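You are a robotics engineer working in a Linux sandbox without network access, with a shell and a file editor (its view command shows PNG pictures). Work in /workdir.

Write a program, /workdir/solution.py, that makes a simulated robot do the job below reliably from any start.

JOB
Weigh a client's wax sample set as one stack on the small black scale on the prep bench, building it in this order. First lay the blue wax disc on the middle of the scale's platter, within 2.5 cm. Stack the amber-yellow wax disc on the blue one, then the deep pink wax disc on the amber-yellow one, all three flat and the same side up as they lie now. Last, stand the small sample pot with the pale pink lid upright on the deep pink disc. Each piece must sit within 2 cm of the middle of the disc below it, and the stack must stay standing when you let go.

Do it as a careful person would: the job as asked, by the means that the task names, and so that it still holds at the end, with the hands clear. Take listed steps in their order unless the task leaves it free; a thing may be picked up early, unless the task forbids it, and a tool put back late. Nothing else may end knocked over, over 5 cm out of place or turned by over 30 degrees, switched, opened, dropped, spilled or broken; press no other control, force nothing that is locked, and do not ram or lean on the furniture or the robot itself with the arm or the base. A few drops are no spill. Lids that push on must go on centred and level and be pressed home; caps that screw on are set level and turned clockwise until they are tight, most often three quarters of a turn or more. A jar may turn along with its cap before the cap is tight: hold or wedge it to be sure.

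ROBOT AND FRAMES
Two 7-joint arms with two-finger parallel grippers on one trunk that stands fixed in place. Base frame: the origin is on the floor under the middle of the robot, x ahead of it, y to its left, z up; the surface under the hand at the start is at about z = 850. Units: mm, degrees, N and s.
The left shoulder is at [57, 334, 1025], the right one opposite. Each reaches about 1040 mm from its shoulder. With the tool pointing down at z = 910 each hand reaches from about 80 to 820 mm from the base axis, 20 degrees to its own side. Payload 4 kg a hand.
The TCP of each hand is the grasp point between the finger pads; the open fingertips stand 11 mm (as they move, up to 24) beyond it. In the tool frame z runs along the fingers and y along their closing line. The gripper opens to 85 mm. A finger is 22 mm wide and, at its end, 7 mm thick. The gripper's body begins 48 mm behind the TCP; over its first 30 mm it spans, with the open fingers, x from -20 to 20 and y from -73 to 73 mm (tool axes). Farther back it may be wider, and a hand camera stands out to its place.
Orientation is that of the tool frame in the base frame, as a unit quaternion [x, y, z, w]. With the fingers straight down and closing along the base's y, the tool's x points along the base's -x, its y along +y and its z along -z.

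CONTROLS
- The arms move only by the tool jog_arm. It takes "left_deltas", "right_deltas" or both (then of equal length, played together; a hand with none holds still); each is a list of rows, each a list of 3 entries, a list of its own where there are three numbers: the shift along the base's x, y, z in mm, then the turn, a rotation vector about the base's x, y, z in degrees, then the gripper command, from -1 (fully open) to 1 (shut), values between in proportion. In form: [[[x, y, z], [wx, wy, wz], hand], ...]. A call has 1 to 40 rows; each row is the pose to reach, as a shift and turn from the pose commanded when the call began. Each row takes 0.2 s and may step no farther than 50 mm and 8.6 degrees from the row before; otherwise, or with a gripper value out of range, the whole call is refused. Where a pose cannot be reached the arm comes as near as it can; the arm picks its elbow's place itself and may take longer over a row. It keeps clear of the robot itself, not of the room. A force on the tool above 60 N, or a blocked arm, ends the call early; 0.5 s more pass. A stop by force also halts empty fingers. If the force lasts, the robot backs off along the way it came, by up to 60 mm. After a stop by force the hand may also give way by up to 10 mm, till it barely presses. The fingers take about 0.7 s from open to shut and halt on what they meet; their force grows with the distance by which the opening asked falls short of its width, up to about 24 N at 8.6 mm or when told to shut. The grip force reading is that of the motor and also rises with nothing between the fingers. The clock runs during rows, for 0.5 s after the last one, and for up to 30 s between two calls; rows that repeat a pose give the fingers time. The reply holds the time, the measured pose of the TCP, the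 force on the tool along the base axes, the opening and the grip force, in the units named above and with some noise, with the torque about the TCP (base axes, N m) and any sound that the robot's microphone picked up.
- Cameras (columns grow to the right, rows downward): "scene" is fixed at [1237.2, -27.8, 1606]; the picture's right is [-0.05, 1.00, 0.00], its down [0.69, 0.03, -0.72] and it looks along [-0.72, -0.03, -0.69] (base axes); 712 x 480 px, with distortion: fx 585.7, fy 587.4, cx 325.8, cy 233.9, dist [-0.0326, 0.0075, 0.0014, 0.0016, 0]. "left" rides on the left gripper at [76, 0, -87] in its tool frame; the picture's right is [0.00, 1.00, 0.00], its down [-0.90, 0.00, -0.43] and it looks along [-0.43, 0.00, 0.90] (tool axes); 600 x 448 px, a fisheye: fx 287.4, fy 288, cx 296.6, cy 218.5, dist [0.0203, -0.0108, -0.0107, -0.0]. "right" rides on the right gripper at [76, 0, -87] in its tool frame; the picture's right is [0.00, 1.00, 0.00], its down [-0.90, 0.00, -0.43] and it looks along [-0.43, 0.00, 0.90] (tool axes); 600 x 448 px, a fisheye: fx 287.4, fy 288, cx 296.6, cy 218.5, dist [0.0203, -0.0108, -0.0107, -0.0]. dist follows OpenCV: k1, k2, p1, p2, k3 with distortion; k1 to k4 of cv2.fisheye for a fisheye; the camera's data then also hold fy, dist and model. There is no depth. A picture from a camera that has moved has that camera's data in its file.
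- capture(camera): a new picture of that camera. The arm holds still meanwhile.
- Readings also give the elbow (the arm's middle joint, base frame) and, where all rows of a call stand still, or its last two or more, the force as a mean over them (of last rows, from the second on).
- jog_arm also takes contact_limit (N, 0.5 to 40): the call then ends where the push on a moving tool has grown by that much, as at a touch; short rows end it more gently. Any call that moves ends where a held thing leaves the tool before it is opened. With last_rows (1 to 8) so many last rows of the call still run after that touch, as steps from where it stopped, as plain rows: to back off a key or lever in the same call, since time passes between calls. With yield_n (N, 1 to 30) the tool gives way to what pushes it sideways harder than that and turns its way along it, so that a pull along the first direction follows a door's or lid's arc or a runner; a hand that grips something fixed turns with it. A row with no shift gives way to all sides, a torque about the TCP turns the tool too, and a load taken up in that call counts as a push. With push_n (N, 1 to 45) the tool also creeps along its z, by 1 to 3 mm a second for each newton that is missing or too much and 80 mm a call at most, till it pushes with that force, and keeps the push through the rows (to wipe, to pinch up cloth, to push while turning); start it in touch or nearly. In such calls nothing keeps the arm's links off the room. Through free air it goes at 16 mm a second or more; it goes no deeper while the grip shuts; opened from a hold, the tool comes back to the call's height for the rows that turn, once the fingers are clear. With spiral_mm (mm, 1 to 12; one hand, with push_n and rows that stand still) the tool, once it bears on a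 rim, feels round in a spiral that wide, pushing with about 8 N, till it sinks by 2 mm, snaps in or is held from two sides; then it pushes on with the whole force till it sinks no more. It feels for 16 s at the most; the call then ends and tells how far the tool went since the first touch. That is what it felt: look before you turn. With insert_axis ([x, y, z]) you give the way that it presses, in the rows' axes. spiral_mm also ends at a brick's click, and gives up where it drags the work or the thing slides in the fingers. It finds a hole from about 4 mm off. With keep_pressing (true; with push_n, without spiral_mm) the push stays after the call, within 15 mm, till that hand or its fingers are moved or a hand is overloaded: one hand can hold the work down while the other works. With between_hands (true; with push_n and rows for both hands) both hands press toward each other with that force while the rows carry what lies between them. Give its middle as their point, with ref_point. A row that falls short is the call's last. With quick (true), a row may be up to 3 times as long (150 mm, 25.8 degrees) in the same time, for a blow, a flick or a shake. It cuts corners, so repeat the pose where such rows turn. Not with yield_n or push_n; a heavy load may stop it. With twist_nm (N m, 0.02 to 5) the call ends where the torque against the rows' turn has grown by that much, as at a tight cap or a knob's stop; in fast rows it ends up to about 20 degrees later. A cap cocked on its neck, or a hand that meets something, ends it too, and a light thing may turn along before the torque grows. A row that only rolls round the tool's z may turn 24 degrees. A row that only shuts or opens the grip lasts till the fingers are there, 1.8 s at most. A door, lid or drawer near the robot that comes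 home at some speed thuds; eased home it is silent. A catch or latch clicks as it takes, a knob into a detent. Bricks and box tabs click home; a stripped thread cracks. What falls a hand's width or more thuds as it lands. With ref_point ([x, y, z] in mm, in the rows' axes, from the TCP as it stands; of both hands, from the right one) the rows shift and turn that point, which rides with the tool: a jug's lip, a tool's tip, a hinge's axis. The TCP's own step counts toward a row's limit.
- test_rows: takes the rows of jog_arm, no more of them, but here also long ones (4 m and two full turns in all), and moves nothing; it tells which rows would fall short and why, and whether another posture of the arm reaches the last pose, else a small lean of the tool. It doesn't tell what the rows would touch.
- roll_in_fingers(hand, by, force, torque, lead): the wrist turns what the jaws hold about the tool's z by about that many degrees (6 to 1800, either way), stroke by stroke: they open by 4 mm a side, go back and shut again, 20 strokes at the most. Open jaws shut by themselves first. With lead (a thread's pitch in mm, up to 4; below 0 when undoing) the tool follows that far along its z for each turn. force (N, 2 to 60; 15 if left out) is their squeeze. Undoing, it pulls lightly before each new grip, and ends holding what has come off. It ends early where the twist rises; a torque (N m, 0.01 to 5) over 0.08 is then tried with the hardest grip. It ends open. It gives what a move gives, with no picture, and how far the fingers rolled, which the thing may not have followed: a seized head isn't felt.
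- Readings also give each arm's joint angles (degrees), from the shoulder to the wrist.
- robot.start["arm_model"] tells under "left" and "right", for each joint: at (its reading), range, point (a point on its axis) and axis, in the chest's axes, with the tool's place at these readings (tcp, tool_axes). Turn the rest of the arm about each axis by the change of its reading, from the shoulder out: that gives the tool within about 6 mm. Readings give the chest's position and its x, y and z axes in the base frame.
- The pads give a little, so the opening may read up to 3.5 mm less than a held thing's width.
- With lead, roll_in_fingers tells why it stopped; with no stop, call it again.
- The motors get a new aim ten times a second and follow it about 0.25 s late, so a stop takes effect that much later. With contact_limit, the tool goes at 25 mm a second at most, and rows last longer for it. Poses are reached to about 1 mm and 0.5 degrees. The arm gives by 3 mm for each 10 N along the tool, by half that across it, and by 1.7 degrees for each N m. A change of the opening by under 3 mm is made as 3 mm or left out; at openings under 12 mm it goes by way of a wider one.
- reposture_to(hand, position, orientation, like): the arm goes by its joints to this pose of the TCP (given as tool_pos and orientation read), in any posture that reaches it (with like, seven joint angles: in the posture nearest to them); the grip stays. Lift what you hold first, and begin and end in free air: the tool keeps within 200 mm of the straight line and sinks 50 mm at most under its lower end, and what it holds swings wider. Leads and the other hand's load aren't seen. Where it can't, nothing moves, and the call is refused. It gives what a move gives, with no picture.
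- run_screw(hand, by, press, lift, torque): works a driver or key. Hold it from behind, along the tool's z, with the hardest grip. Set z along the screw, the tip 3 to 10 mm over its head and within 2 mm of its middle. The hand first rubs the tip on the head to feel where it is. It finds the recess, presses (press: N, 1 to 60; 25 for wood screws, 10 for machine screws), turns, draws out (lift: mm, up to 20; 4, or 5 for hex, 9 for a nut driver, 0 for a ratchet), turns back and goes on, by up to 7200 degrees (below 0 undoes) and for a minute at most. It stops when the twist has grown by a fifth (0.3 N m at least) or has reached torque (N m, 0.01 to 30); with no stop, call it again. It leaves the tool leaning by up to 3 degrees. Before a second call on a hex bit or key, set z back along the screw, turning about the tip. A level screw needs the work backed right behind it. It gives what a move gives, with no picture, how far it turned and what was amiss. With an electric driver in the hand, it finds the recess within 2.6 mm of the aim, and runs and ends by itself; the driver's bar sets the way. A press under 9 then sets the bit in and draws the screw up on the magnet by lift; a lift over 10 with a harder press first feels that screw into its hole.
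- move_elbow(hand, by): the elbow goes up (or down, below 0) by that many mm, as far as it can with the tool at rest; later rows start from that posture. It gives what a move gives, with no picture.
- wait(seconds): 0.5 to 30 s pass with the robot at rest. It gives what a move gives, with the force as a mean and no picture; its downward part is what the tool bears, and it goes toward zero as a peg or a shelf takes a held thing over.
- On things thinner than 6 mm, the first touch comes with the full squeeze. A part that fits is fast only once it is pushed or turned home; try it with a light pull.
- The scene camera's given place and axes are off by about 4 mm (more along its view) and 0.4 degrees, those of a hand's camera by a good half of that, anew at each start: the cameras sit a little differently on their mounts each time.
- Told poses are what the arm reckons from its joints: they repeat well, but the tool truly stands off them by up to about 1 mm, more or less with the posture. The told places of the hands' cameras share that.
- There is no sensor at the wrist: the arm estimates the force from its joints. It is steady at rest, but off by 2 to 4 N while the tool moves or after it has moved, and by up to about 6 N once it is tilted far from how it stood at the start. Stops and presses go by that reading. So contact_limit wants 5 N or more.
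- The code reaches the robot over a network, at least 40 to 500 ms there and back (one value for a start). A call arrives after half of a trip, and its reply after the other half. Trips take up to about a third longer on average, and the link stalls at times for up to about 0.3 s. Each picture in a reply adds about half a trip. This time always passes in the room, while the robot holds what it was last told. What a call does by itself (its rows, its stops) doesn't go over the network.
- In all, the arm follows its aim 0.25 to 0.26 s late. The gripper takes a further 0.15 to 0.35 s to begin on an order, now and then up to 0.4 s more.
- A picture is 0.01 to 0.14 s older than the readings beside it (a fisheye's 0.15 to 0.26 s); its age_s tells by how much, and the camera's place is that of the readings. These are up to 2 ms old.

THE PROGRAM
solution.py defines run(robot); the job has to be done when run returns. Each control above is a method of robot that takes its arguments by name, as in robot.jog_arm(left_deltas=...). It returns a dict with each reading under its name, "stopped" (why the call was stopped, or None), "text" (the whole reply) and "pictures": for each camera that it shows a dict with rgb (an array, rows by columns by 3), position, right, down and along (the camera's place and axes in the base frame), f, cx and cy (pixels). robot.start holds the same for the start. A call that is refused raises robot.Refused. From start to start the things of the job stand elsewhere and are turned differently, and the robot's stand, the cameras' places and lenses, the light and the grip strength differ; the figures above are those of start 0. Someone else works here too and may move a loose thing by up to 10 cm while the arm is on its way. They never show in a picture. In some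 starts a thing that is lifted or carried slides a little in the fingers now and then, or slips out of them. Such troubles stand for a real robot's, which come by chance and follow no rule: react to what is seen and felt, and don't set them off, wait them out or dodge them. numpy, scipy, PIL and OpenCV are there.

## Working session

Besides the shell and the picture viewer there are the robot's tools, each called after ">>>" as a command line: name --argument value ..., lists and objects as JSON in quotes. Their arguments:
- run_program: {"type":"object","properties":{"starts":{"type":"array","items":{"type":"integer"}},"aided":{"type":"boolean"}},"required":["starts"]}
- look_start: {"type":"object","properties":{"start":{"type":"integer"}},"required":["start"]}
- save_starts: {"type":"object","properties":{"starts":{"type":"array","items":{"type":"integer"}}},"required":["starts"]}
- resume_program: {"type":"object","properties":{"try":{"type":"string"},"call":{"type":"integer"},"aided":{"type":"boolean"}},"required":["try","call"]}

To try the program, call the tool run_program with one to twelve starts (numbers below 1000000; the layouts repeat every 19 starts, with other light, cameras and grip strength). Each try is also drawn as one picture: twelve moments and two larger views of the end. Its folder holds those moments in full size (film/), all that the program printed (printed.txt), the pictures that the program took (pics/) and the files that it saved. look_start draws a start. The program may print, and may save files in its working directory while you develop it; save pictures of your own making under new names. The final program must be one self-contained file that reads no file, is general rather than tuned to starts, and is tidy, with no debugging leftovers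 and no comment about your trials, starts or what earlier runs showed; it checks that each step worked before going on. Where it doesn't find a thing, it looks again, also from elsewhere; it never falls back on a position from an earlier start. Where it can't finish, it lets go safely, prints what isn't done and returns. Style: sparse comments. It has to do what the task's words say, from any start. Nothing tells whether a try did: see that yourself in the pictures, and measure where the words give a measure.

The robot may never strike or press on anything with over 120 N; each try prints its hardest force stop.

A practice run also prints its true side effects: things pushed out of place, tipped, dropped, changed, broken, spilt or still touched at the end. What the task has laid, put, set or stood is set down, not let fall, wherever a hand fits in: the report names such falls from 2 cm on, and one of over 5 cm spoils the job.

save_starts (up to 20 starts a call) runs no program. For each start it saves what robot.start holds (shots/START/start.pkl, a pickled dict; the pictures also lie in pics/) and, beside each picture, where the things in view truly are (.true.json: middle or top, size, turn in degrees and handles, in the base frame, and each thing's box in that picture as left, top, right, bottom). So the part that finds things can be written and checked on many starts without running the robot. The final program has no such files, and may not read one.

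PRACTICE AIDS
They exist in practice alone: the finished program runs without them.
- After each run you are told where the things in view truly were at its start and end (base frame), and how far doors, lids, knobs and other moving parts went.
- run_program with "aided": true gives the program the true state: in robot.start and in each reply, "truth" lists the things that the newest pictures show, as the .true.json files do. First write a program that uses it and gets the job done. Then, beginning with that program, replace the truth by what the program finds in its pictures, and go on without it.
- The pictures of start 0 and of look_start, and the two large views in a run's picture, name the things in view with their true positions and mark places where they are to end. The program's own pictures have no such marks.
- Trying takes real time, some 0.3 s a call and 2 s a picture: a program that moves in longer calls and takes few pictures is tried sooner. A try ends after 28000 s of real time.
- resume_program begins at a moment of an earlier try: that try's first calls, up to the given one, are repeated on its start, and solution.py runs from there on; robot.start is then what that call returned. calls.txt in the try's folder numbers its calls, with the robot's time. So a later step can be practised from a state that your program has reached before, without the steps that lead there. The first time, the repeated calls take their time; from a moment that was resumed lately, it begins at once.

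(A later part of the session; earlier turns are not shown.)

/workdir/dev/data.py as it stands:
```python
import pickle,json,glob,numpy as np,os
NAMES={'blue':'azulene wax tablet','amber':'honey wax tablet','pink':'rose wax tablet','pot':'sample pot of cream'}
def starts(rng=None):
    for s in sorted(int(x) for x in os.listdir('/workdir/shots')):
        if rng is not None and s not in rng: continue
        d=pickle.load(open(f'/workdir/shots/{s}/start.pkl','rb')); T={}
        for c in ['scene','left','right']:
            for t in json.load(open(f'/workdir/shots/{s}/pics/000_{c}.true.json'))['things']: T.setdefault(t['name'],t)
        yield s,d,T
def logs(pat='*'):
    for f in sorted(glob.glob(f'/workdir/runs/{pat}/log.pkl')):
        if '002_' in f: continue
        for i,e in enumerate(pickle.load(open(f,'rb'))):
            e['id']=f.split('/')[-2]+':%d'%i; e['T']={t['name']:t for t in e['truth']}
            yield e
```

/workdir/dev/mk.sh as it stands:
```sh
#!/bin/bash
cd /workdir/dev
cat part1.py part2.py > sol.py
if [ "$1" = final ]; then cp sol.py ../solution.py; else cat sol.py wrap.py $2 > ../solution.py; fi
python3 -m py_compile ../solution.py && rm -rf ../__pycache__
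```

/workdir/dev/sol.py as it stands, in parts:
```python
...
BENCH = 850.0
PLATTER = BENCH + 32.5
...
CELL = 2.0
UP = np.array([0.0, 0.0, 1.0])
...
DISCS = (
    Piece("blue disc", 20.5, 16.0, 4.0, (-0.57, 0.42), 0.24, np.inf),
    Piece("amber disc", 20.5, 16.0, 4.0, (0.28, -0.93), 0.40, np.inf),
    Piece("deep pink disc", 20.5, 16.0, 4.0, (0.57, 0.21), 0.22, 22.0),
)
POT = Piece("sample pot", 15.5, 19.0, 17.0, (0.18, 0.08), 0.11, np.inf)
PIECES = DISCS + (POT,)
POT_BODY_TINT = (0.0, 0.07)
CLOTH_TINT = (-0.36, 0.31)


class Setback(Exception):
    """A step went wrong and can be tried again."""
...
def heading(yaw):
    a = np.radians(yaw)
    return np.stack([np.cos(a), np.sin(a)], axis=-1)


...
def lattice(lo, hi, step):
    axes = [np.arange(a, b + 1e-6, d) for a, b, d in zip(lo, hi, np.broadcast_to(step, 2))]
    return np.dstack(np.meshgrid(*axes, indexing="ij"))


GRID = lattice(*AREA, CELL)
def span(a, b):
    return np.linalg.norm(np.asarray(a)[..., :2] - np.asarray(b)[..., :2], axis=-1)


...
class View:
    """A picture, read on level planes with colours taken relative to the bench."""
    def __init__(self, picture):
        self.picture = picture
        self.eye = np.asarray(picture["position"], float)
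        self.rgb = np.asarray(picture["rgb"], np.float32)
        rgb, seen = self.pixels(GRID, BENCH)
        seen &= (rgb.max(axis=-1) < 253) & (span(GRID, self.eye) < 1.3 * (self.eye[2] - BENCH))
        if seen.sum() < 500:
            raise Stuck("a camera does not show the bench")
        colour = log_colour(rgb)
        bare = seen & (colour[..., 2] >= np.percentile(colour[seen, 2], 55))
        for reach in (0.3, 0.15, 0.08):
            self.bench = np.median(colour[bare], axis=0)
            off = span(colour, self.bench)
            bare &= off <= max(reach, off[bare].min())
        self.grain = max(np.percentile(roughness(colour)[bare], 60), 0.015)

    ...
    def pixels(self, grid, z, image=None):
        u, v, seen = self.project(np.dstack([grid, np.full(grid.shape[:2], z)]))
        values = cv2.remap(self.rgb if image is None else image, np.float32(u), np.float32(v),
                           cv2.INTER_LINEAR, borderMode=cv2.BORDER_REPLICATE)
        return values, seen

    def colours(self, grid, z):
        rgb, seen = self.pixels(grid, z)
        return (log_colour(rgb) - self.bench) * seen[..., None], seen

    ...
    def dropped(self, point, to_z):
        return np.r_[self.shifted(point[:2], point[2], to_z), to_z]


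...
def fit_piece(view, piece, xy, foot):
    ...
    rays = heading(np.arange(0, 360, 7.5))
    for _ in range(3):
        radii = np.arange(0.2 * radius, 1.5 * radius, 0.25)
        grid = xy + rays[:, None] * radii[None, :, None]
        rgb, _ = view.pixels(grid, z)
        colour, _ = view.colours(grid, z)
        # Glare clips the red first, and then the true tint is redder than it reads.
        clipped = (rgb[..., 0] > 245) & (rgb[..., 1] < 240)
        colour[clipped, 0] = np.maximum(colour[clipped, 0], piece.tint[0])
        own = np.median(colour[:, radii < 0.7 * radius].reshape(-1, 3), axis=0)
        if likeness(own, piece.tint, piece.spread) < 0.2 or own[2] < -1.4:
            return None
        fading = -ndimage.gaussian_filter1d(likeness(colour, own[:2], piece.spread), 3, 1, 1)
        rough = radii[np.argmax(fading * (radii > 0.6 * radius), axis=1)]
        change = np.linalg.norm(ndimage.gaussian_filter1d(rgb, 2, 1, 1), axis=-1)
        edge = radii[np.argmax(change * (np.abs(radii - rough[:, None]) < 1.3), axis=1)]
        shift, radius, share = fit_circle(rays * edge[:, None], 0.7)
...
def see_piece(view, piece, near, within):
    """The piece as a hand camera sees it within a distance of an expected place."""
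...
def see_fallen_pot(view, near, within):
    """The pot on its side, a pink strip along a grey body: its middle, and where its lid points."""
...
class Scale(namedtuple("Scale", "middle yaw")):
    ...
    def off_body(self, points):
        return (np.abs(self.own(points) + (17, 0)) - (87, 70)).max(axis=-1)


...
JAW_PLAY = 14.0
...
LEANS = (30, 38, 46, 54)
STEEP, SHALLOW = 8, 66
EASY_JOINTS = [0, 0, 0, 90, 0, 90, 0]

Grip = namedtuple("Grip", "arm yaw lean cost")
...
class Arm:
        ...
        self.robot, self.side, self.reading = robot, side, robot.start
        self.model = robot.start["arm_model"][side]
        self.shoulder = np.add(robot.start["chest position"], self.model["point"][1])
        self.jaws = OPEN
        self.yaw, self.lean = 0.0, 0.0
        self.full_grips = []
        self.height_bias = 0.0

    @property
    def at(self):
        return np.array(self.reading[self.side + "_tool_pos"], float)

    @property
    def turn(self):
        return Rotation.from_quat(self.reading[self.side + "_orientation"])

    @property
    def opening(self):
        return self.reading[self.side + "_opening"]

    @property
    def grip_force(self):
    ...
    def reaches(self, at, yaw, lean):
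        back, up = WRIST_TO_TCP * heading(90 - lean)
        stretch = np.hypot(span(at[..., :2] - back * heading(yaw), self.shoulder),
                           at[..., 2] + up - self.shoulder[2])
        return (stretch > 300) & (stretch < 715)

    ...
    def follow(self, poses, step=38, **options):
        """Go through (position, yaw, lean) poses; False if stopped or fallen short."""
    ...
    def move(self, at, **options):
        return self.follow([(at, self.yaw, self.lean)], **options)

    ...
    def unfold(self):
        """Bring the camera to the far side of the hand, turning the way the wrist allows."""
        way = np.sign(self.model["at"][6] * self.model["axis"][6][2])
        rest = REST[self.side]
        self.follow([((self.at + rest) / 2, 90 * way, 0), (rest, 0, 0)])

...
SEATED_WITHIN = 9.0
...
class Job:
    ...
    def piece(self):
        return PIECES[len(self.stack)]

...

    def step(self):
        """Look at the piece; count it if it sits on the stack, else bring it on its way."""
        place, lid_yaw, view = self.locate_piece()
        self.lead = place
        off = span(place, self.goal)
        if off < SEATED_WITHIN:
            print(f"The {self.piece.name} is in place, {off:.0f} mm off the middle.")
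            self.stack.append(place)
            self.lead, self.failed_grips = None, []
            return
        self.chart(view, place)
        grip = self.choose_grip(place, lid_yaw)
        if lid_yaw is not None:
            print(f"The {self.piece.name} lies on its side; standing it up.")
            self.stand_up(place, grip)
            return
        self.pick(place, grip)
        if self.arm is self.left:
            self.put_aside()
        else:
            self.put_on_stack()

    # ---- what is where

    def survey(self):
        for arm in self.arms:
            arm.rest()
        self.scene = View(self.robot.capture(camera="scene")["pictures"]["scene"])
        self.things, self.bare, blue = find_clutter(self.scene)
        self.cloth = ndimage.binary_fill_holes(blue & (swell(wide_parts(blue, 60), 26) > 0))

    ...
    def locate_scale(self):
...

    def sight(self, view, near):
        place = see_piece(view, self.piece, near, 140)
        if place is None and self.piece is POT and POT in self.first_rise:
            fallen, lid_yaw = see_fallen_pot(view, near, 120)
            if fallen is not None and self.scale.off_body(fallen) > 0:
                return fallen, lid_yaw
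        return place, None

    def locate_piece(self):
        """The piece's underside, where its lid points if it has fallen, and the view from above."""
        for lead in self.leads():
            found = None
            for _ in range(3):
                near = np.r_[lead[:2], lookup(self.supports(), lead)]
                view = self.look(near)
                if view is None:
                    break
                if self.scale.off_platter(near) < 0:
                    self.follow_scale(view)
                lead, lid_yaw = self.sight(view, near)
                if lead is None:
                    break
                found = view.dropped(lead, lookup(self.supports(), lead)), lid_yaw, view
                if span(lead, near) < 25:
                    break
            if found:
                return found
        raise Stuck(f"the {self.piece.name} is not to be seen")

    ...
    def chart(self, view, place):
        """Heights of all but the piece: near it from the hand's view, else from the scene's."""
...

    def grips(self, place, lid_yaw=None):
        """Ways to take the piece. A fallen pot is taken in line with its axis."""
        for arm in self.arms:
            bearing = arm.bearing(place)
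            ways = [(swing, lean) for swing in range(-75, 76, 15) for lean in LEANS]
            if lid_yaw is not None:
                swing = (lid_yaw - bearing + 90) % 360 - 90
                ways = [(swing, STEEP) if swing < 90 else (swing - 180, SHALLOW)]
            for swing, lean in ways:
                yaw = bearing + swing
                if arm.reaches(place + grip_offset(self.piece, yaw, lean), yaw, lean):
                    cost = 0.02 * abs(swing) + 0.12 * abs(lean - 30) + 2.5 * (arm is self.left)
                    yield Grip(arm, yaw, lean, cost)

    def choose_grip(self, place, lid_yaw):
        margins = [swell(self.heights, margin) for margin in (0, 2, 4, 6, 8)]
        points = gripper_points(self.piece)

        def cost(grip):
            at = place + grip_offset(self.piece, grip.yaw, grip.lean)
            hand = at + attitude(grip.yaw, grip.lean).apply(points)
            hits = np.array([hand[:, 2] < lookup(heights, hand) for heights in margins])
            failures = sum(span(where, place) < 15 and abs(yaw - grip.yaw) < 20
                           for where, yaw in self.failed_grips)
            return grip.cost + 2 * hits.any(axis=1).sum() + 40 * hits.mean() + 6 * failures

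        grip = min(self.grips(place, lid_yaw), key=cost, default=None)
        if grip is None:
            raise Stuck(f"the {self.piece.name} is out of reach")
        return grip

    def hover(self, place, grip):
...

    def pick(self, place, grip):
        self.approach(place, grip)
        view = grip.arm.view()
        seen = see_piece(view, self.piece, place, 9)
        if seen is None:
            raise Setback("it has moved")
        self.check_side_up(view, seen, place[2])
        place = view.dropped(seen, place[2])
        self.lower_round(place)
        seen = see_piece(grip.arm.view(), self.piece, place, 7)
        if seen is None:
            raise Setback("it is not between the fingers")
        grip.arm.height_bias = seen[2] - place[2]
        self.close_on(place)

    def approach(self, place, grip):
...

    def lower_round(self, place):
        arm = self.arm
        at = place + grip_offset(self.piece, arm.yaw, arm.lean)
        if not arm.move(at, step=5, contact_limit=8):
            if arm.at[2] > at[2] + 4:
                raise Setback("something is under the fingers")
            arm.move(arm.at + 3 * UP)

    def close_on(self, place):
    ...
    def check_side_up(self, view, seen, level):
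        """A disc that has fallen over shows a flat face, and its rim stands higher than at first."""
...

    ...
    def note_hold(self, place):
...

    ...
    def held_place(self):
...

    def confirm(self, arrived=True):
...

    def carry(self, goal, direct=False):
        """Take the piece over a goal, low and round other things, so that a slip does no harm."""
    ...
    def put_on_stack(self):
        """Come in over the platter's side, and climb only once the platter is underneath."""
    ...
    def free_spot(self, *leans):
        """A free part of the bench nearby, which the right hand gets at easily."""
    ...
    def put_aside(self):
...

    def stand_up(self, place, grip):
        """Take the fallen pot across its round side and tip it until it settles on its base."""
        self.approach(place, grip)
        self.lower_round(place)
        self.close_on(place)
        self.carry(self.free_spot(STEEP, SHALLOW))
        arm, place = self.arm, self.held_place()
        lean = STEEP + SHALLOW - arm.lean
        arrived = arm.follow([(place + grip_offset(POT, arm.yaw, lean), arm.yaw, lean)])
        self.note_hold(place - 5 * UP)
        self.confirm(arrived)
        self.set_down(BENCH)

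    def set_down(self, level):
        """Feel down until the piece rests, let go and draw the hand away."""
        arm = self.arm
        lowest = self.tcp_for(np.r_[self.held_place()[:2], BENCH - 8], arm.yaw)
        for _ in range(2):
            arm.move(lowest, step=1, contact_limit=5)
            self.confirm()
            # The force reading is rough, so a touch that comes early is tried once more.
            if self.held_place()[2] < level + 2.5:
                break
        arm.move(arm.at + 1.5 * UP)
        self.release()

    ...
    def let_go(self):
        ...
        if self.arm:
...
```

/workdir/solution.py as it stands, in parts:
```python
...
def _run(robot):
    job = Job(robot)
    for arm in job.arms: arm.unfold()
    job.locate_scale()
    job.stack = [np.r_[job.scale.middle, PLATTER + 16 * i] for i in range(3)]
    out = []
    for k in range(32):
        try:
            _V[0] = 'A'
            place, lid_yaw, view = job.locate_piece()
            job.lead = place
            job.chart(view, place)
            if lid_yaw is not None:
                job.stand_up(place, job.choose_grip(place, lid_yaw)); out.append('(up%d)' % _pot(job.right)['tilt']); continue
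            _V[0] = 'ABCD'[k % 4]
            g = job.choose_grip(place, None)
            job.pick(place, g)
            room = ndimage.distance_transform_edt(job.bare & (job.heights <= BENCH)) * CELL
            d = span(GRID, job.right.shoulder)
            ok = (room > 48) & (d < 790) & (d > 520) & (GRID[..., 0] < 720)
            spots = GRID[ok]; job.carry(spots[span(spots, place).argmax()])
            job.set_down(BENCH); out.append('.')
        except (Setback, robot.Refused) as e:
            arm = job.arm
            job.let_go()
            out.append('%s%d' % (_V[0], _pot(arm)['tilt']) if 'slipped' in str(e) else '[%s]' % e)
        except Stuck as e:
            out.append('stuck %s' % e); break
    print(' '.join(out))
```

View /workdir/dev/v.png

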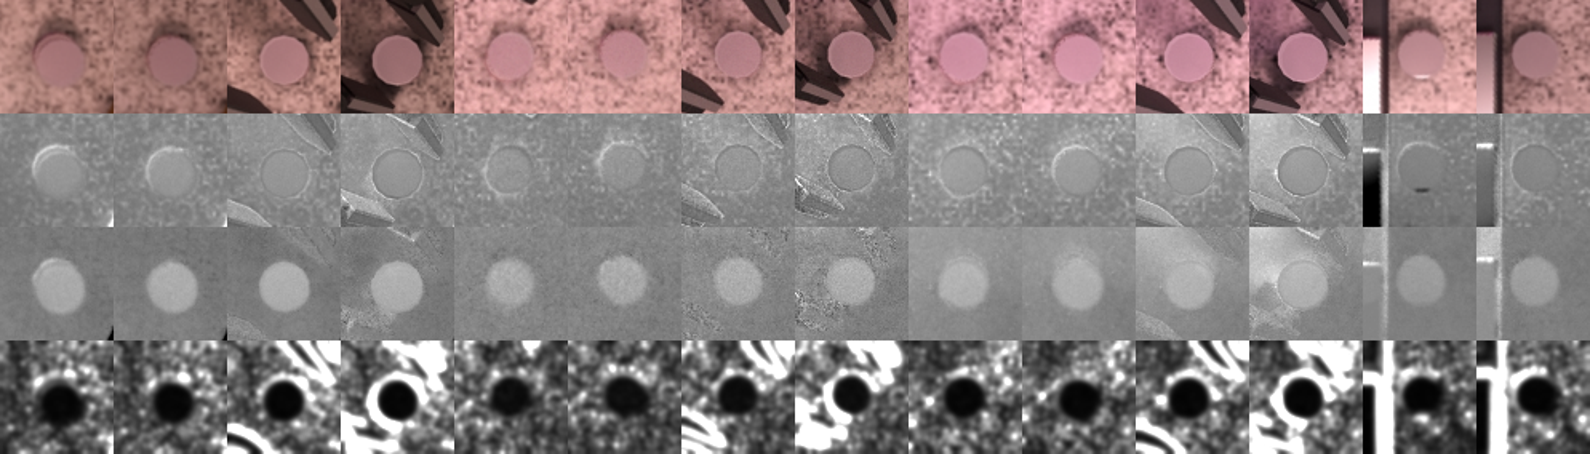

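```bash
cd /workdir/dev; cat > t18.py <<'EOF'
import numpy as np,sys,pickle,collections
from sol import *
import data
UP_=POT._replace(tint=(0.035,0.07),spread=0.06)
R=collections.defaultdict(list); F=[]; miss=[]; n=0
for pat in sys.argv[1:]:
  for e in data.logs(pat):
    t=e['T'].get('sample pot of cream')
    if not t or e['cam']=='scene' or not e['tag'].endswith('look'): continue
    c=np.array(t['centre'],float); eye=np.array(e['pic']['position'])
    if eye[2]>1130 or c[2]>870: continue
    v=View(e['pic']); near=np.r_[eye[:2],BENCH]
    a=see_piece(v,POT,near,140); b=see_piece(v,UP_,near,140); n+=1
    state='up' if t['tilt']<20 else 'side' if t['tilt']<150 else 'down'
    for w,p in (('lid',a),('base',b)):
        if p is not None and span(v.dropped(p,BENCH),c)>12: F.append((w,e['id'][4:],v.dropped(p,BENCH)[:2].round().tolist(),round(p[2]-BENCH)))
    if span(c,eye)>110: continue
    p=a if a is not None else b
    if p is None or span(v.dropped(p,BENCH),c)>12:
        if state!='side': miss.append((state,e['id'][4:],round(span(c,eye))))
        continue
    g=p[:2]+lattice((-8,-8),(8,8),1); col,_=v.colours(g,p[2]+17); rgb,_=v.pixels(g,p[2]+17)
    R[state].append((round(float(np.median(col[...,0])),3),int(np.median(rgb[...,0])),e['id'][4:]))
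for k in R: a=sorted(R[k]); print(k,len(a),a[:5],a[-3:])
print(n,'false',len(F),F[:14]); print('miss',miss)
EOF
python3 t18.py '020*' '019*' '018*' 017_start4 '015*'
```

```text
up 132 [(-0.027, 254, 'start16:3'), (0.034, 253, 'start111:24'), (0.054, 230, 'start112:3'), (0.06, 254, 'start15:27'), (0.075, 203, 'start3:7')] [(0.199, 198, 'start103:31'), (0.202, 223, 'start104:29'), (0.215, 186, 'start8:21')]
down 46 [(0.005, 190, 'start4:33'), (0.005, 197, 'start16:28'), (0.006, 206, 'start16:53'), (0.006, 207, 'start16:26'), (0.009, 167, 'start4:35')] [(0.049, 151, 'start103:54'), (0.055, 212, 'start16:23'), (0.06, 206, 'start16:22')]
464 false 13 [('base', 'start103:35', [403.0, 160.0], 29), ('lid', 'start103:63', [376.0, 135.0], 5), ('base', 'start103:102', [276.0, -121.0], 7), ('base', 'start103:115', [324.0, -5.0], 16), ('base', 'start105:3', [371.0, -29.0], 9), ('base', 'start16:41', [344.0, 88.0], 7), ('base', 'start113:9', [451.0, -67.0], 1), ('base', 'start113:18', [450.0, -70.0], 8), ('base', 'start101:3', [730.0, 103.0], -8), ('base', 'start103:32', [409.0, 22.0], 25), ('base', 'start109:3', [387.0, 17.0], -2), ('lid', 'start4:42', [738.0, 151.0], -15), ('base', 'start4:10', [378.0, 102.0], 24)]
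miss [('down', 'start105:41', 43), ('down', 'start105:82', 44), ('down', 'start105:84', 45), ('up', 'start103:21', 94), ('up', 'start106:3', 109), ('up', 'start1:10', 100), ('up', 'start1:12', 108)]
```

```bash
cd /workdir/dev; cat > t19.py <<'EOF'
import numpy as np,sys,pickle,collections
from sol import *
import data
np.set_printoptions(precision=3,suppress=True)
R=collections.defaultdict(list); H=collections.Counter()
for pat in sys.argv[1:]:
  for e in data.logs(pat):
    t=e['T'].get('sample pot of cream')
    if not t or e['cam']=='scene': continue
    c=np.array(t['centre'],float); pic=e['pic']; eye=np.array(pic['position'])
    if c[2]>870 or 20<t['tilt']<160: continue
    kind='pre' if e['tag'].endswith('pick') and 150<eye[2]-c[2]<200 and span(c,eye)<45 else 'look' if e['tag'].endswith('look') and eye[2]<1130 and span(c,eye)<110 else None
    if not kind: continue
    state='up' if t['tilt']<20 else 'down'
    v=View(pic); foot=np.r_[c[:2],BENCH]
    if state=='down':
        for sp in (0.05,0.06,0.08):
          for r in (15.5,14.8):
            near,w=(foot,9) if kind=='pre' else (np.r_[eye[:2],BENCH],140)
            p=see_piece(v,POT._replace(tint=(0.035,0.07),spread=sp,radius=r),near,w); H[kind,sp,r]+=p is not None and span(v.dropped(p,BENCH),c)<8
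        H[kind]+=1
    if kind=='pre':
        g=c[:2]+lattice((-7,-7),(7,7),1); col,_=v.colours(g,BENCH+17); rgb,_=v.pixels(g,BENCH+17)
        R[state].append((round(float(np.median(col[...,0])),3),int(np.median(rgb[...,0])),e['id'][4:]))
for k in R: a=sorted(R[k]); print(k,len(a),a[:4],a[-3:])
print(dict(H))
EOF
python3 t19.py '020*' '019*' '018*' 017_start4 '01[45]*' '008*'
```

```text
up 99 [(0.054, 254, 'start16:45'), (0.098, 254, 'start16:29'), (0.103, 254, 'start16:4'), (0.157, 242, 'start111:25')] [(0.234, 117, 'start103:22'), (0.236, 140, 'start103:37'), (0.238, 150, 'start16:14')]
down 23 [(0.025, 155, 'start105:85'), (0.026, 138, 'start105:65'), (0.028, 180, 'start105:77'), (0.03, 172, 'start105:57')] [(0.042, 188, 'start105:87'), (0.045, 171, 'start103:55'), (0.054, 199, 'start16:24')]
{('look', 0.05, 15.5): np.int64(43), ('look', 0.05, 14.8): np.int64(49), ('look', 0.06, 15.5): np.int64(46), ('look', 0.06, 14.8): np.int64(49), ('look', 0.08, 15.5): np.int64(48), ('look', 0.08, 14.8): np.int64(49), 'look': 49, ('pre', 0.05, 15.5): np.int64(23), ('pre', 0.05, 14.8): np.int64(23), ('pre', 0.06, 15.5): np.int64(23), ('pre', 0.06, 14.8): np.int64(23), ('pre', 0.08, 15.5): np.int64(23), ('pre', 0.08, 14.8): np.int64(23), 'pre': 23}
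```

```bash
cd /workdir/dev; python3 - <<'EOF'
s=open('part1.py').read()
s=s.replace('''PIECES = DISCS + (POT,)
POT_BODY_TINT = (0.0, 0.07)
''','''PIECES = DISCS + (POT,)
POT_BASE = POT._replace(radius=14.8, tint=(0.03, 0.07), spread=0.06)
POT_SIDE_TINT = (0.0, 0.07)
''')
s=s.replace('POT_BODY_TINT','POT_SIDE_TINT')
s=s.replace('np.maximum(colour[clipped, 0], piece.tint[0])','np.maximum(colour[clipped, 0], max(piece.tint[0], POT.tint[0]))')
open('part1.py','w').write(s)

s=open('part2.py').read()
s=s.replace('''STEEP, SHALLOW = 8, 66
''','''TIPS = {2: 74, 66: -8}  # the lean to take a fallen pot with, and the one to let it go with
''')
old=s[s.index('    def step(self'):s.index('    # ---- what is where')]
new='''    def step(self):
        """Look at the piece; count it if it sits on the stack, else bring it on its way."""
        place, lid_yaw, view = self.locate_piece()
        self.lead = place
        off = span(place, self.goal)
        if off < SEATED_WITHIN:
            print(f"The {self.piece.name} is in place, {off:.0f} mm off the middle.")
            self.stack.append(place)
            self.lead, self.failed_grips = None, []
            return
        self.chart(view, place)
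        if lid_yaw is not None:
            print("The sample pot lies on its side; standing it up.")
            self.tip_pot(place, lid_yaw)
            return
        self.approach(place, self.grips(place))
        view = self.arm.view()
        if self.pot_was_handled and see_piece(view, POT_BASE, place, 9) is not None:
            print("The sample pot is upside down; laying it on its side.")
            self.tip_pot(place)
            return
        self.pick(place, view)
        if self.arm is self.left:
            self.put_aside()
        else:
            self.put_on_stack()

'''
s=s.replace(old,new)
s=s.replace('''    @property
    def goal(self):''','''    @property
    def pot_was_handled(self):
        return self.piece is POT and POT in self.first_rise

    @property
    def goal(self):''')
old=s[s.index('    def sight(self'):s.index('    def locate_piece')]
new='''    def sight(self, view, near):
        place = see_piece(view, self.piece, near, 140)
        if place is not None or not self.pot_was_handled:
            return place, None
        place, lid_yaw = see_fallen_pot(view, near, 120)
        if place is not None and self.scale.off_body(place) > 0:
            return place, lid_yaw
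        return see_piece(view, POT_BASE, near, 100), None

'''
s=s.replace(old,new)
old=s[s.index('    def grips(self'):s.index('    def choose_grip')]
new='''    def grips(self, place, leans=LEANS, lid_yaw=None):
        """Ways to take the piece. A pot on its side is taken in line with its axis."""
        for arm in self.arms:
            bearing = arm.bearing(place)
            ways = [(swing, lean) for swing in range(-75, 76, 15) for lean in leans]
            if lid_yaw is not None:
                swing = (lid_yaw - bearing + 90) % 360 - 90
                ways = [(swing, min(leans)) if swing < 90 else (swing - 180, max(leans))]
            for swing, lean in ways:
                yaw = bearing + swing
                if arm.reaches(place + grip_offset(self.piece, yaw, lean), yaw, lean):
                    cost = 0.02 * abs(swing) + 0.12 * abs(lean - 30) + 2.5 * (arm is self.left)
                    yield Grip(arm, yaw, lean, cost)

'''
s=s.replace(old,new)
s=s.replace('def choose_grip(self, place, lid_yaw):','def choose_grip(self, place, grips):').replace('min(self.grips(place, lid_yaw), key=cost','min(grips, key=cost')
old=s[s.index('    def pick(self'):s.index('    def lower_round')]
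new='''    def approach(self, place, grips):
        grip = self.choose_grip(place, grips)
        self.failed_grips.append((place, grip.yaw))
        self.hover(place, grip)
        self.arm, grip.arm.jaws = grip.arm, 2 * self.piece.radius + JAW_PLAY
        at = place + grip_offset(self.piece, grip.yaw, grip.lean)
        if not self.arm.move(at + 32 * UP, step=25):
            raise Setback("the hand could not get over it")

    def pick(self, place, view):
        seen = see_piece(view, self.piece, place, 9)
        if seen is None:
            raise Setback("it has moved")
        self.check_side_up(view, seen, place[2])
        place = view.dropped(seen, place[2])
        self.lower_round(place)
        seen = see_piece(self.arm.view(), self.piece, place, 7)
        if seen is None:
            raise Setback("it is not between the fingers")
        self.arm.height_bias = seen[2] - place[2]
        self.close_on(place)

'''
s=s.replace(old,new)
old=s[s.index('    def stand_up(self'):s.index('    def set_down')]
new='''    def tip_pot(self, place, lid_yaw=None):
        """Tip the fallen pot so far that it settles a quarter turn on."""
        self.approach(place, self.grips(place, TIPS, lid_yaw))
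        self.lower_round(place)
        self.close_on(place)
        arm, lean = self.arm, TIPS[self.arm.lean]
        self.carry(self.free_spot(arm.lean, lean))
        place = self.held_place()
        arrived = arm.follow([(place + grip_offset(POT, arm.yaw, lean), arm.yaw, lean)])
        self.note_hold(place - 4 * UP)
        self.confirm(arrived)
        self.set_down(BENCH)

'''
s=s.replace(old,new)
open('part2.py','w').write(s)
EOF
cat > x_slip.py <<'EOF'

_V = ['A']
_VARIANTS = 'ACEZ'
_offset = grip_offset
def grip_offset(piece, yaw, lean):
    o = _offset(piece, yaw, lean)
    return o + np.r_[{'C': 3.0, 'E': -3.0}.get(_V[0], 0) * heading(yaw), 0]
def _pot(arm):
    return [t for t in arm.reading['truth'] if 'sample pot' in t['name']][0]
def _shuttle(job):
    room = ndimage.distance_transform_edt(job.bare & (job.heights <= BENCH)) * CELL
    d = span(GRID, job.right.shoulder)
    ok = (room > 44) & (d < (690 if job.arm.lean < 20 else 790)) & (d > 500) & (GRID[..., 0] < 720)
    spots = GRID[ok]; job.carry(spots[span(spots, job.held_place()).argmax()])
    job.set_down(BENCH); job.out.append('.')
Job.put_on_stack = _shuttle
_grips, _tip = Job.grips, Job.tip_pot
def _new_grips(self, place, leans=LEANS, lid_yaw=None):
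    got = list(_grips(self, place, (0,))) if _V[0] == 'Z' and leans is LEANS else []
    got = [g for g in got if g.arm is self.right]
    import sys
    return got if got and sys._getframe(1).f_code.co_name == 'step' else _grips(self, place, leans, lid_yaw)
Job.grips = _new_grips
def _new_tip(self, *a):
    _V[0] = 't'; t0 = _pot(self.arm or self.right)['tilt']; _tip(self, *a); self.out.append('(%d>%d)' % (t0, max(self.arms, key=lambda a: a.reading['time_s']).reading and _pot(max(self.arms, key=lambda a: a.reading['time_s']))['tilt']))
Job.tip_pot = _new_tip
def _run(robot):
    import builtins
    job = Job(robot)
    for arm in job.arms: arm.unfold()
    job.locate_scale()
    job.stack = [np.r_[job.scale.middle, PLATTER + 16 * i] for i in range(3)]
    job.out = out = []
    say = builtins.print
    globals()['print'] = lambda *a, **k: say(*a, **k) if 'file' in k else None
    for k in range(44):
        try:
            _V[0] = _VARIANTS[k % len(_VARIANTS)]
            job.step()
        except (Setback, robot.Refused) as e:
            arm = job.arm; lean = arm.lean if arm else -1
            job.let_go()
            out.append('%s%d:%d' % (_V[0], lean, _pot(arm)['tilt']) if 'slipped' in str(e) else '[%s]' % str(e)[:18])
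        except Stuck as e:
            out.append('stuck %s' % e); break
    say(' '.join(out).replace('. ', '.'))
EOF
./mk.sh dev x_slip.py; python3 - <<'EOF'
import sys,pickle,collections; sys.path.insert(0,'/workdir/dev')
from sol import *
import data
class R: start=pickle.load(open('/workdir/shots/0/start.pkl','rb'))
j=Job(R); j.stack=[0,0,0]
for x in (450,520,590,660,730):
    print(x,[sum(any(True for g in j.grips(np.array([x,y,850.]),TIPS,a)) for a in range(-180,180,15)) for y in (-300,-200,-100,0,100,200,300)])
H=collections.Counter()
for pat in ('020*','019*','018*','01[45]*'):
  for e in data.logs(pat):
    t=e['T'].get('sample pot of cream')
    if not t or e['cam']=='scene': continue
    c=np.array(t['centre'],float); eye=np.array(e['pic']['position'])
    if c[2]<870 and e['tag'].endswith('pick') and 150<eye[2]-c[2]<200 and span(c,eye)<45:
        H[t['tilt']>90, see_piece(View(e['pic']),POT_BASE,np.r_[c[:2],BENCH],9) is not None]+=1
print(H)
EOF
```

```text
450 [21, 24, 24, 24, 24, 24, 21]
520 [22, 23, 24, 24, 24, 23, 22]
590 [22, 23, 24, 24, 24, 23, 23]
660 [24, 24, 24, 24, 24, 24, 24]
730 [23, 24, 13, 13, 13, 24, 23]
Counter({(False, False): 93, (True, True): 23})
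```

>>> run_program --starts '[103,105,104,16]' --aided true

```text
start 103: the program ran to its end; ended at 1197 s after 569 calls; force stops 0; side effects: none; picture: runs/021_start103/film.png
truly, at the start (base frame, mm): azulene wax tablet middle [610.0, 310.0, 858.0], turned 18.0 degrees; bench scale pan top [810.0, -170.0, 883.0], turned -90.0 degrees; honey wax tablet middle [589.0, 384.0, 858.0], turned 37.0 degrees; rose wax tablet middle [496.0, 179.0, 858.0], turned -113.0 degrees; sample pot of cream middle [502.0, 106.0, 859.0], turned -10.0 degrees; bench cloth middle [537.0, -98.0, 853.0], its own corners [[647.0, -191.0, 853.0], [632.0, 6.0, 854.0], [434.0, -8.0, 853.0], [449.0, -205.0, 853.0]], 100% lying open; open tub of contact gel middle [760.0, 340.0, 875.0], turned -90.0 degrees; gel spatula middle [740.0, 130.0, 855.0], turned 94.0 degrees; prep bench second-row stack top drawer middle [617.0, 422.0, 698.0], slid to -0.0 (shut 0.0, open 343.0)
truly, at the end (base frame, mm): azulene wax tablet middle [610.0, 310.0, 858.0], turned 18.0 degrees; bench scale pan top [810.0, -170.0, 883.0], turned -90.0 degrees; honey wax tablet middle [589.0, 384.0, 858.0], turned 37.0 degrees; rose wax tablet middle [496.0, 179.0, 858.0], turned -113.0 degrees; sample pot of cream middle [647.0, -237.0, 859.0], turned 65.0 degrees; bench scale tare button middle [724.0, -216.0, 875.0], slid to -0.0 (shut 0.0, open 3.0); bench cloth middle [537.0, -98.0, 853.0], its own corners [[647.0, -191.0, 853.0], [632.0, 5.0, 854.0], [434.0, -8.0, 853.0], [449.0, -205.0, 853.0]], 100% lying open; bench scale middle [793.0, -170.0, 861.0], turned -90.0 degrees; bench scale platter middle [812.0, -170.0, 881.0], slid to 0.4 (shut 0.0, open 6.0); compress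 cloth middle [739.0, -446.0, 818.0], its own corners [[682.0, -576.0, 815.0], [686.0, -575.0, 821.0], [690.0, -317.0, 821.0], [685.0, -317.0, 815.0]], 51% lying open; prep bench end stack top drawer middle [617.0, -39.0, 698.0], slid to 0.0 (shut 0.0, open 343.0); compress cloth middle [889.0, -447.0, 818.0], its own corners [[843.0, -582.0, 815.0], [847.0, -581.0, 821.0], [835.0, -327.0, 821.0], [830.0, -327.0, 815.0]], 51% lying open; gel spatula middle [740.0, 130.0, 855.0], turned 94.0 degrees; vial of black lash tint middle [950.0, -40.0, 883.0], turned -110.0 degrees
truly, parts that move: prep bench second-row stack top drawer slides from 0 (shut) to 343 (open) mm: -0 at the start, -0 to -0 on the way, -0 at the end; bench scale platter slides from 0 (shut) to 6 (open) mm: 0.4 at the start, 0.4 to 0.4 on the way, 0.4 at the end; bench scale tare button slides from 0 (shut) to 3 (open) mm: -0 at the start, -0 to -0 on the way, -0 at the end; cordless firming wand power switch turns from -7 (shut) to 7 (open) degrees: -7 at the start, -7 to -7 on the way, -7 at the end; label printer print button slides from 0 (shut) to 3 (open) mm: -0 at the start, -0 to -0 on the way, -0 at the end; prep bench end stack top drawer slides from 0 (shut) to 343 (open) mm: 0 at the start, 0 to 0 on the way, 0 at the end; prep bench end stack second drawer slides from 0 (shut) to 343 (open) mm: 0 at the start, 0 to 0 on the way, 0 at the end; prep bench second-row stack second drawer slides from 0 (shut) to 343 (open) mm: 0 at the start, 0 to 0 on the way, 0 at the end
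.....C30:88 (88>0) .......E30:179 (179>88) (88>0) .E30:88 (88>0) .C30:180 (180>88) (88>0) .C30:0 ...C30:180 (180>88) (88>0) ...[it has moved] .C30:180 (180>88) (88>0) .C30:180 (180>88) (88>0)

start 105: the program ran to its end; ended at 543 s after 255 calls; force stops 0; side effects: sample pot tipped; picture: runs/021_start105/film.png
truly, at the start (base frame, mm): azulene wax tablet middle [613.0, 37.0, 858.0], turned -12.0 degrees; bench scale pan top [810.0, -270.0, 883.0], turned -90.0 degrees; honey wax tablet middle [633.0, 212.0, 858.0], turned -15.0 degrees; rose wax tablet middle [602.0, 354.0, 858.0], turned 167.0 degrees; sample pot of cream middle [453.0, 88.0, 859.0], turned 16.0 degrees; open tub of contact gel middle [760.0, 240.0, 875.0], turned -90.0 degrees; bench cloth middle [537.0, -198.0, 853.0], its own corners [[647.0, -291.0, 853.0], [632.0, -94.0, 854.0], [434.0, -108.0, 853.0], [449.0, -305.0, 853.0]], 100% lying open; prep bench second-row stack top drawer middle [617.0, 322.0, 698.0], slid to -0.0 (shut 0.0, open 343.0); gel spatula middle [740.0, 30.0, 855.0], turned 94.0 degrees; practice belly pad middle [810.0, 460.0, 880.0], turned -90.0 degrees; clay brush middle [815.0, 20.0, 856.0], turned 87.0 degrees
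truly, at the end (base frame, mm): azulene wax tablet middle [613.0, 37.0, 858.0], turned -12.0 degrees; bench scale pan top [810.0, -270.0, 883.0], turned -90.0 degrees; honey wax tablet middle [650.0, 132.0, 858.0], turned -17.0 degrees; rose wax tablet middle [602.0, 354.0, 858.0], turned 167.0 degrees; sample pot of cream middle [725.0, -88.0, 865.0], turned -58.0 degrees; gel spatula middle [740.0, 30.0, 855.0], turned 94.0 degrees; bench cloth middle [537.0, -198.0, 853.0], its own corners [[647.0, -291.0, 853.0], [632.0, -94.0, 854.0], [434.0, -108.0, 853.0], [449.0, -305.0, 853.0]], 100% lying open; bench scale middle [793.0, -270.0, 861.0], turned -90.0 degrees; clay brush middle [815.0, 20.0, 856.0], turned 87.0 degrees; bench scale tare button middle [724.0, -316.0, 875.0], slid to -0.0 (shut 0.0, open 3.0); bench scale platter middle [812.0, -270.0, 881.0], slid to 0.4 (shut 0.0, open 6.0); cordless firming wand power switch middle [910.0, 8.0, 882.0], turned to -7.0 degrees (shut -7.0, open 7.0); prep bench end stack top drawer middle [617.0, -139.0, 698.0], slid to 0.0 (shut 0.0, open 343.0); cordless firming wand middle [910.0, 21.0, 866.0], turned -90.0 degrees; vial of black lash tint middle [950.0, -140.0, 883.0], turned -110.0 degrees; open tub of contact gel middle [760.0, 240.0, 875.0], turned -90.0 degrees
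truly, parts that move: prep bench second-row stack top drawer slides from 0 (shut) to 343 (open) mm: -0 at the start, -0 to -0 on the way, -0 at the end; bench scale tare button slides from 0 (shut) to 3 (open) mm: -0 at the start, -0 to -0 on the way, -0 at the end; bench scale platter slides from 0 (shut) to 6 (open) mm: 0.4 at the start, 0.4 to 0.4 on the way, 0.4 at the end; prep bench end stack top drawer slides from 0 (shut) to 343 (open) mm: 0 at the start, 0 to 0 on the way, 0 at the end; cordless firming wand power switch turns from -7 (shut) to 7 (open) degrees: -7 at the start, -7 to -7 on the way, -7 at the end; label printer print button slides from 0 (shut) to 3 (open) mm: -0 at the start, -0 to -0 on the way, -0 at the end; prep bench end stack second drawer slides from 0 (shut) to 343 (open) mm: 0 at the start, 0 to 0 on the way, 0 at the end; prep bench second-row stack second drawer slides from 0 (shut) to 343 (open) mm: 0 at the start, 0 to 0 on the way, 0 at the end
A30:180 (180>88) (88>0) .....A30:179 (179>88) (88>0) ..C30:88 (88>0) ...E30:88 stuck the sample pot is out of reach

start 104: the program ran to its end; ended at 1189 s after 547 calls; force stops 0; side effects: none; picture: runs/021_start104/film.png
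truly, at the start (base frame, mm): azulene wax tablet middle [740.0, -109.0, 858.0], turned -140.0 degrees; bench scale pan top [810.0, -270.0, 883.0], turned -90.0 degrees; honey wax tablet middle [531.0, 67.0, 858.0], turned 4.0 degrees; rose wax tablet middle [565.0, 171.0, 858.0], turned -176.0 degrees; sample pot of cream middle [669.0, -133.0, 859.0], turned -78.0 degrees; bench cloth middle [537.0, -198.0, 853.0], its own corners [[647.0, -291.0, 853.0], [632.0, -94.0, 854.0], [434.0, -108.0, 853.0], [449.0, -305.0, 853.0]], 100% lying open; bench scale tare button middle [724.0, -316.0, 875.0], slid to -0.0 (shut 0.0, open 3.0); open tub of contact gel middle [760.0, 240.0, 875.0], turned -90.0 degrees
truly, at the end (base frame, mm): azulene wax tablet middle [740.0, -109.0, 858.0], turned -140.0 degrees; bench scale pan top [810.0, -270.0, 883.0], turned -90.0 degrees; honey wax tablet middle [531.0, 67.0, 858.0], turned 4.0 degrees; rose wax tablet middle [565.0, 171.0, 858.0], turned -176.0 degrees; sample pot of cream middle [655.0, -350.0, 859.0], turned -87.0 degrees; bench scale tare button middle [724.0, -316.0, 875.0], slid to -0.0 (shut 0.0, open 3.0); bench cloth middle [537.0, -198.0, 853.0], its own corners [[647.0, -291.0, 853.0], [632.0, -94.0, 854.0], [434.0, -108.0, 853.0], [449.0, -305.0, 853.0]], 100% lying open; bench scale middle [793.0, -270.0, 861.0], turned -90.0 degrees; bench scale platter middle [812.0, -270.0, 881.0], slid to 0.4 (shut 0.0, open 6.0); compress cloth middle [739.0, -546.0, 818.0], its own corners [[682.0, -676.0, 815.0], [686.0, -675.0, 821.0], [690.0, -417.0, 821.0], [685.0, -417.0, 815.0]], 51% lying open; prep bench end stack top drawer middle [617.0, -139.0, 698.0], slid to 0.0 (shut 0.0, open 343.0); compress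 cloth middle [889.0, -547.0, 818.0], its own corners [[843.0, -682.0, 815.0], [847.0, -681.0, 821.0], [835.0, -427.0, 821.0], [830.0, -427.0, 815.0]], 51% lying open; gel spatula middle [740.0, 30.0, 855.0], turned 94.0 degrees; vial of black lash tint middle [950.0, -140.0, 883.0], turned -110.0 degrees
truly, parts that move: bench scale tare button slides from 0 (shut) to 3 (open) mm: -0 at the start, -0 to -0 on the way, -0 at the end; bench scale platter slides from 0 (shut) to 6 (open) mm: 0.4 at the start, 0.4 to 0.4 on the way, 0.4 at the end; cordless firming wand power switch turns from -7 (shut) to 7 (open) degrees: -7 at the start, -7 to -7 on the way, -7 at the end; label printer print button slides from 0 (shut) to 3 (open) mm: -0 at the start, -0 to -0 on the way, -0 at the end; prep bench end stack top drawer slides from 0 (shut) to 343 (open) mm: 0 at the start, 0 to 0 on the way, 0 at the end; prep bench end stack second drawer slides from 0 (shut) to 343 (open) mm: 0 at the start, 0 to 0 on the way, 0 at the end; prep bench second-row stack top drawer slides from 0 (shut) to 343 (open) mm: -0 at the start, -0 to -0 on the way, -0 at the end; prep bench second-row stack second drawer slides from 0 (shut) to 343 (open) mm: 0 at the start, 0 to 0 on the way, 0 at the end
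........A30:0 [it has moved] .Z0:0 ...Z0:0 ..E30:0 .A30:0 ..........Z30:0 .........C30:0 ..

start 16: the program ran to its end; ended at 1375 s after 559 calls; force stops 0; side effects: none; picture: runs/021_start16/film.png
truly, at the start (base frame, mm): azulene wax tablet middle [521.0, 143.0, 858.0], turned 134.0 degrees; bench scale pan top [810.0, -170.0, 883.0], turned -90.0 degrees; honey wax tablet middle [658.0, 227.0, 858.0], turned 122.0 degrees; rose wax tablet middle [608.0, 410.0, 858.0], turned -124.0 degrees; sample pot of cream middle [853.0, -36.0, 859.0], turned 171.0 degrees; bench cloth middle [537.0, -98.0, 853.0], its own corners [[647.0, -191.0, 853.0], [632.0, 6.0, 854.0], [434.0, -8.0, 853.0], [449.0, -205.0, 853.0]], 100% lying open; bench scale tare button middle [724.0, -216.0, 875.0], slid to -0.0 (shut 0.0, open 3.0); bench scale middle [793.0, -170.0, 861.0], turned -90.0 degrees; bench scale platter middle [812.0, -170.0, 881.0], slid to 0.4 (shut 0.0, open 6.0); prep bench end stack top drawer middle [617.0, -39.0, 698.0], slid to 0.0 (shut 0.0, open 343.0); gel spatula middle [740.0, 130.0, 855.0], turned 94.0 degrees
truly, at the end (base frame, mm): azulene wax tablet middle [521.0, 143.0, 858.0], turned 134.0 degrees; bench scale pan top [810.0, -170.0, 883.0], turned -90.0 degrees; honey wax tablet middle [658.0, 227.0, 858.0], turned 122.0 degrees; rose wax tablet middle [608.0, 410.0, 858.0], turned -124.0 degrees; sample pot of cream middle [572.0, 70.0, 859.0], turned -32.0 degrees; bench cloth middle [537.0, -98.0, 853.0], its own corners [[647.0, -191.0, 853.0], [632.0, 6.0, 854.0], [434.0, -8.0, 853.0], [449.0, -205.0, 853.0]], 100% lying open; gel spatula middle [740.0, 130.0, 855.0], turned 94.0 degrees; prep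 bench end stack top drawer middle [617.0, -39.0, 698.0], slid to 0.0 (shut 0.0, open 343.0); clay brush middle [815.0, 120.0, 856.0], turned 87.0 degrees; bench scale tare button middle [724.0, -216.0, 875.0], slid to -0.0 (shut 0.0, open 3.0); bench scale middle [793.0, -170.0, 861.0], turned -90.0 degrees; bench scale platter middle [812.0, -170.0, 881.0], slid to 0.4 (shut 0.0, open 6.0); open tub of contact gel middle [760.0, 340.0, 875.0], turned -90.0 degrees; cordless firming wand power switch middle [910.0, 108.0, 882.0], turned to -7.0 degrees (shut -7.0, open 7.0); cordless firming wand middle [910.0, 121.0, 866.0], turned -90.0 degrees; vial of black lash tint middle [950.0, -40.0, 883.0], turned -110.0 degrees
truly, parts that move: bench scale tare button slides from 0 (shut) to 3 (open) mm: -0 at the start, -0 to -0 on the way, -0 at the end; bench scale platter slides from 0 (shut) to 6 (open) mm: 0.4 at the start, 0.4 to 0.4 on the way, 0.4 at the end; prep bench end stack top drawer slides from 0 (shut) to 343 (open) mm: 0 at the start, 0 to 0 on the way, 0 at the end; cordless firming wand power switch turns from -7 (shut) to 7 (open) degrees: -7 at the start, -7 to -7 on the way, -7 at the end; label printer print button slides from 0 (shut) to 3 (open) mm: -0 at the start, -0 to -0 on the way, -0 at the end; prep bench second-row stack top drawer slides from 0 (shut) to 343 (open) mm: -0 at the start, -0 to -0 on the way, -0 at the end; prep bench second-row stack second drawer slides from 0 (shut) to 343 (open) mm: 0 at the start, 0 to 0 on the way, 0 at the end; prep bench end stack second drawer slides from 0 (shut) to 343 (open) mm: 0 at the start, 0 to 0 on the way, 0 at the end
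..E30:180 (180>88) (88>0) .E30:180 (180>0) .C30:88 (88>0) [it has moved] ............A30:88 (88>0) .....Z0:0 .C30:0 E30:88 (88>0) .C30:88 [something is under] (88>0) ..E30:88 (88>0)
```

```bash
cd /workdir/dev; python3 - <<'EOF'
s=open('part2.py').read()
s=s.replace('''TIPS = {2: 74, 66: -8}  # the lean to take a fallen pot with, and the one to let it go with
''','''# Leans to take a fallen pot with, each with the lean to let it go with.
TIPS_FROM_SIDE = {22: 74, 66: -8}
TIPS_FROM_LID = {2: 74, 66: -8}
''')
s=s.replace('''        self.approach(place, self.grips(place, TIPS, lid_yaw))
''','''        tips = TIPS_FROM_LID if lid_yaw is None else TIPS_FROM_SIDE
        self.approach(place, self.grips(place, tips, lid_yaw))
''').replace('TIPS[self.arm.lean]','tips[self.arm.lean]')
open('part2.py','w').write(s)
EOF
./mk.sh dev; cd ..; python3 dev/slips.py '02[01]*' | awk '/went/{for(i=1;i<=NF;i++){if($i=="t")t=t" "$(i+1); if($i=="went")w=w" "$(i+1)}} END{print t; print w}'; python3 dev/slips.py '02[01]*' | grep -o "landed.*" | sed 's/landed //; s/z .* tilt//' | tr -d '\n'; echo; grep -h "short\|blocked\|REFUSED" runs/021*/trace.txt | cut -c1-300 | head
```

```text
 2.6 1.6 2.5 8.0 4.4 4.2 5.2 3.2 3.1 2.7 2.6 4.4 6.5 2.0 5.9 3.7 8.1 7.1 6.1 6.0 1.5 5.5 5.9 5.2 4.8 2.4 1.5 3.2 3.9 6.6 4.6 5.0 5.9 5.7 4.3 7.1 7.3 3.7 6.0 2.9
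 137 57 153 579 312 320 384 214 186 164 127 298 445 63 454 254 567 549 454 458 54 416 452 393 370 124 46 207 254 509 334 341 434 404 285 523 577 237 423 151
[-34.  39.]  0.0[-48.  24.]  88.0[ 17. -31.]  88.0[44. 14.]  180.0[-15.  38.]  180.0[ 10. -51.]  0.0[ 25. -44.]  0.0[-27. -17.]  88.0[-67.   2.]  180.0[-24.  57.]  0.0[ 2. 50.]  0.0[43. 24.]  0.0[ 32. -43.]  0.0[-64. -18.]  180.0[ 20. -18.]  88.0[-57. -73.]  179.0[-18.  -7.]  88.0[ 25. -31.]  0.0[ 71. -21.]  180.0[-26.  32.]  180.0[ 40. -83.]  180.0[ 34. -56.]  0.0[  8. -23.]  0.0[-16.  50.]  0.0[ 21. -45.]  0.0[-20.  59.]  0.0[-11. -41.]  0.0[-72.  17.]  180.0[-63. -62.]  179.0[ 23. -23.]  88.0[ 44. -66.]  88.0[-21. -62.]  180.0[-32. -79.]  180.0[ 20. -32.]  88.0[-21.  20.]  88.0[ 46. -47.]  0.0[ 32. -47.]  0.0[ 25. -89.]  88.0[8. 5.]  88.0[ 26. -75.]  88.0
997.4 r _new_tip>tip_pot>approach>hover>travel 7 [603.3, -48.8, 957.9] 85.1 0.1 [0.0, -5.0, 0.0] [90, 92, 116, 105, 93, -60, -176]  ['right hand out of reach, approached as far as the arm can: row 6 (row 6: joint 7 at its end (1 is at the shoulder); short by 13.0 mm and 6.0 degrees)']
REFUSED locate_piece>look>hover>rest>reposture reposture_to it found no way there; nothing moved
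REFUSED approach>hover>rest>reposture reposture_to it found no way there; nothing moved
75.2 r _new_tip>tip_pot>set_down>release>withdraw 7 [484.9, -2.9, 967.2] 45.2 0.0 [-1.1, -0.4, 1.3] [22, 38, -20, 145, -3, -76, 13]  ['right hand out of reach, approached as far as the arm can: row 6 (row 6: joint 4 at its end (1 is at the shoulder); short by 5.0 mm and 0.0 degrees)']
103.1 r _new_tip>tip_pot>set_down>release>withdraw 7 [481.7, -4.6, 973.2] 44.9 0.0 [-0.9, 0.0, 3.0] [4, 45, -45, 145, -9, -77, 31]  ['right hand out of reach, approached as far as the arm can: row 7 (row 7: joint 4 at its end (1 is at the shoulder); short by 14.0 mm and 0.0 degrees)']
270.0 r let_go>release>withdraw 11 [676.3, -103.7, 942.3] 44.9 0.1 [0.5, 0.9, 0.6] [-19, 84, -114, 78, -89, -85, 175]  ['right hand out of reach, approached as far as the arm can: row 6 (row 6: joint 7 at its end (1 is at the shoulder); short by 3.0 mm and 3.0 degrees)']
REFUSED locate_piece>look>hover>rest>reposture reposture_to it found no way there; nothing moved
273.4 r approach>hover>travel 8 [496.4, 87.6, 979.9] 84.8 0.1 [0.8, 0.1, 0.2] [74, 75, 119, 67, 90, -114, -175]  ['right hand out of reach, approached as far as the arm can: row 7 (row 7: joint 7 at its end (1 is at the shoulder); short by 5.0 mm and 8.0 degrees)']
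REFUSED locate_piece>look>hover>rest>reposture reposture_to it found no way there; nothing moved
REFUSED approach>hover>rest>reposture reposture_to it found no way there; nothing moved
```

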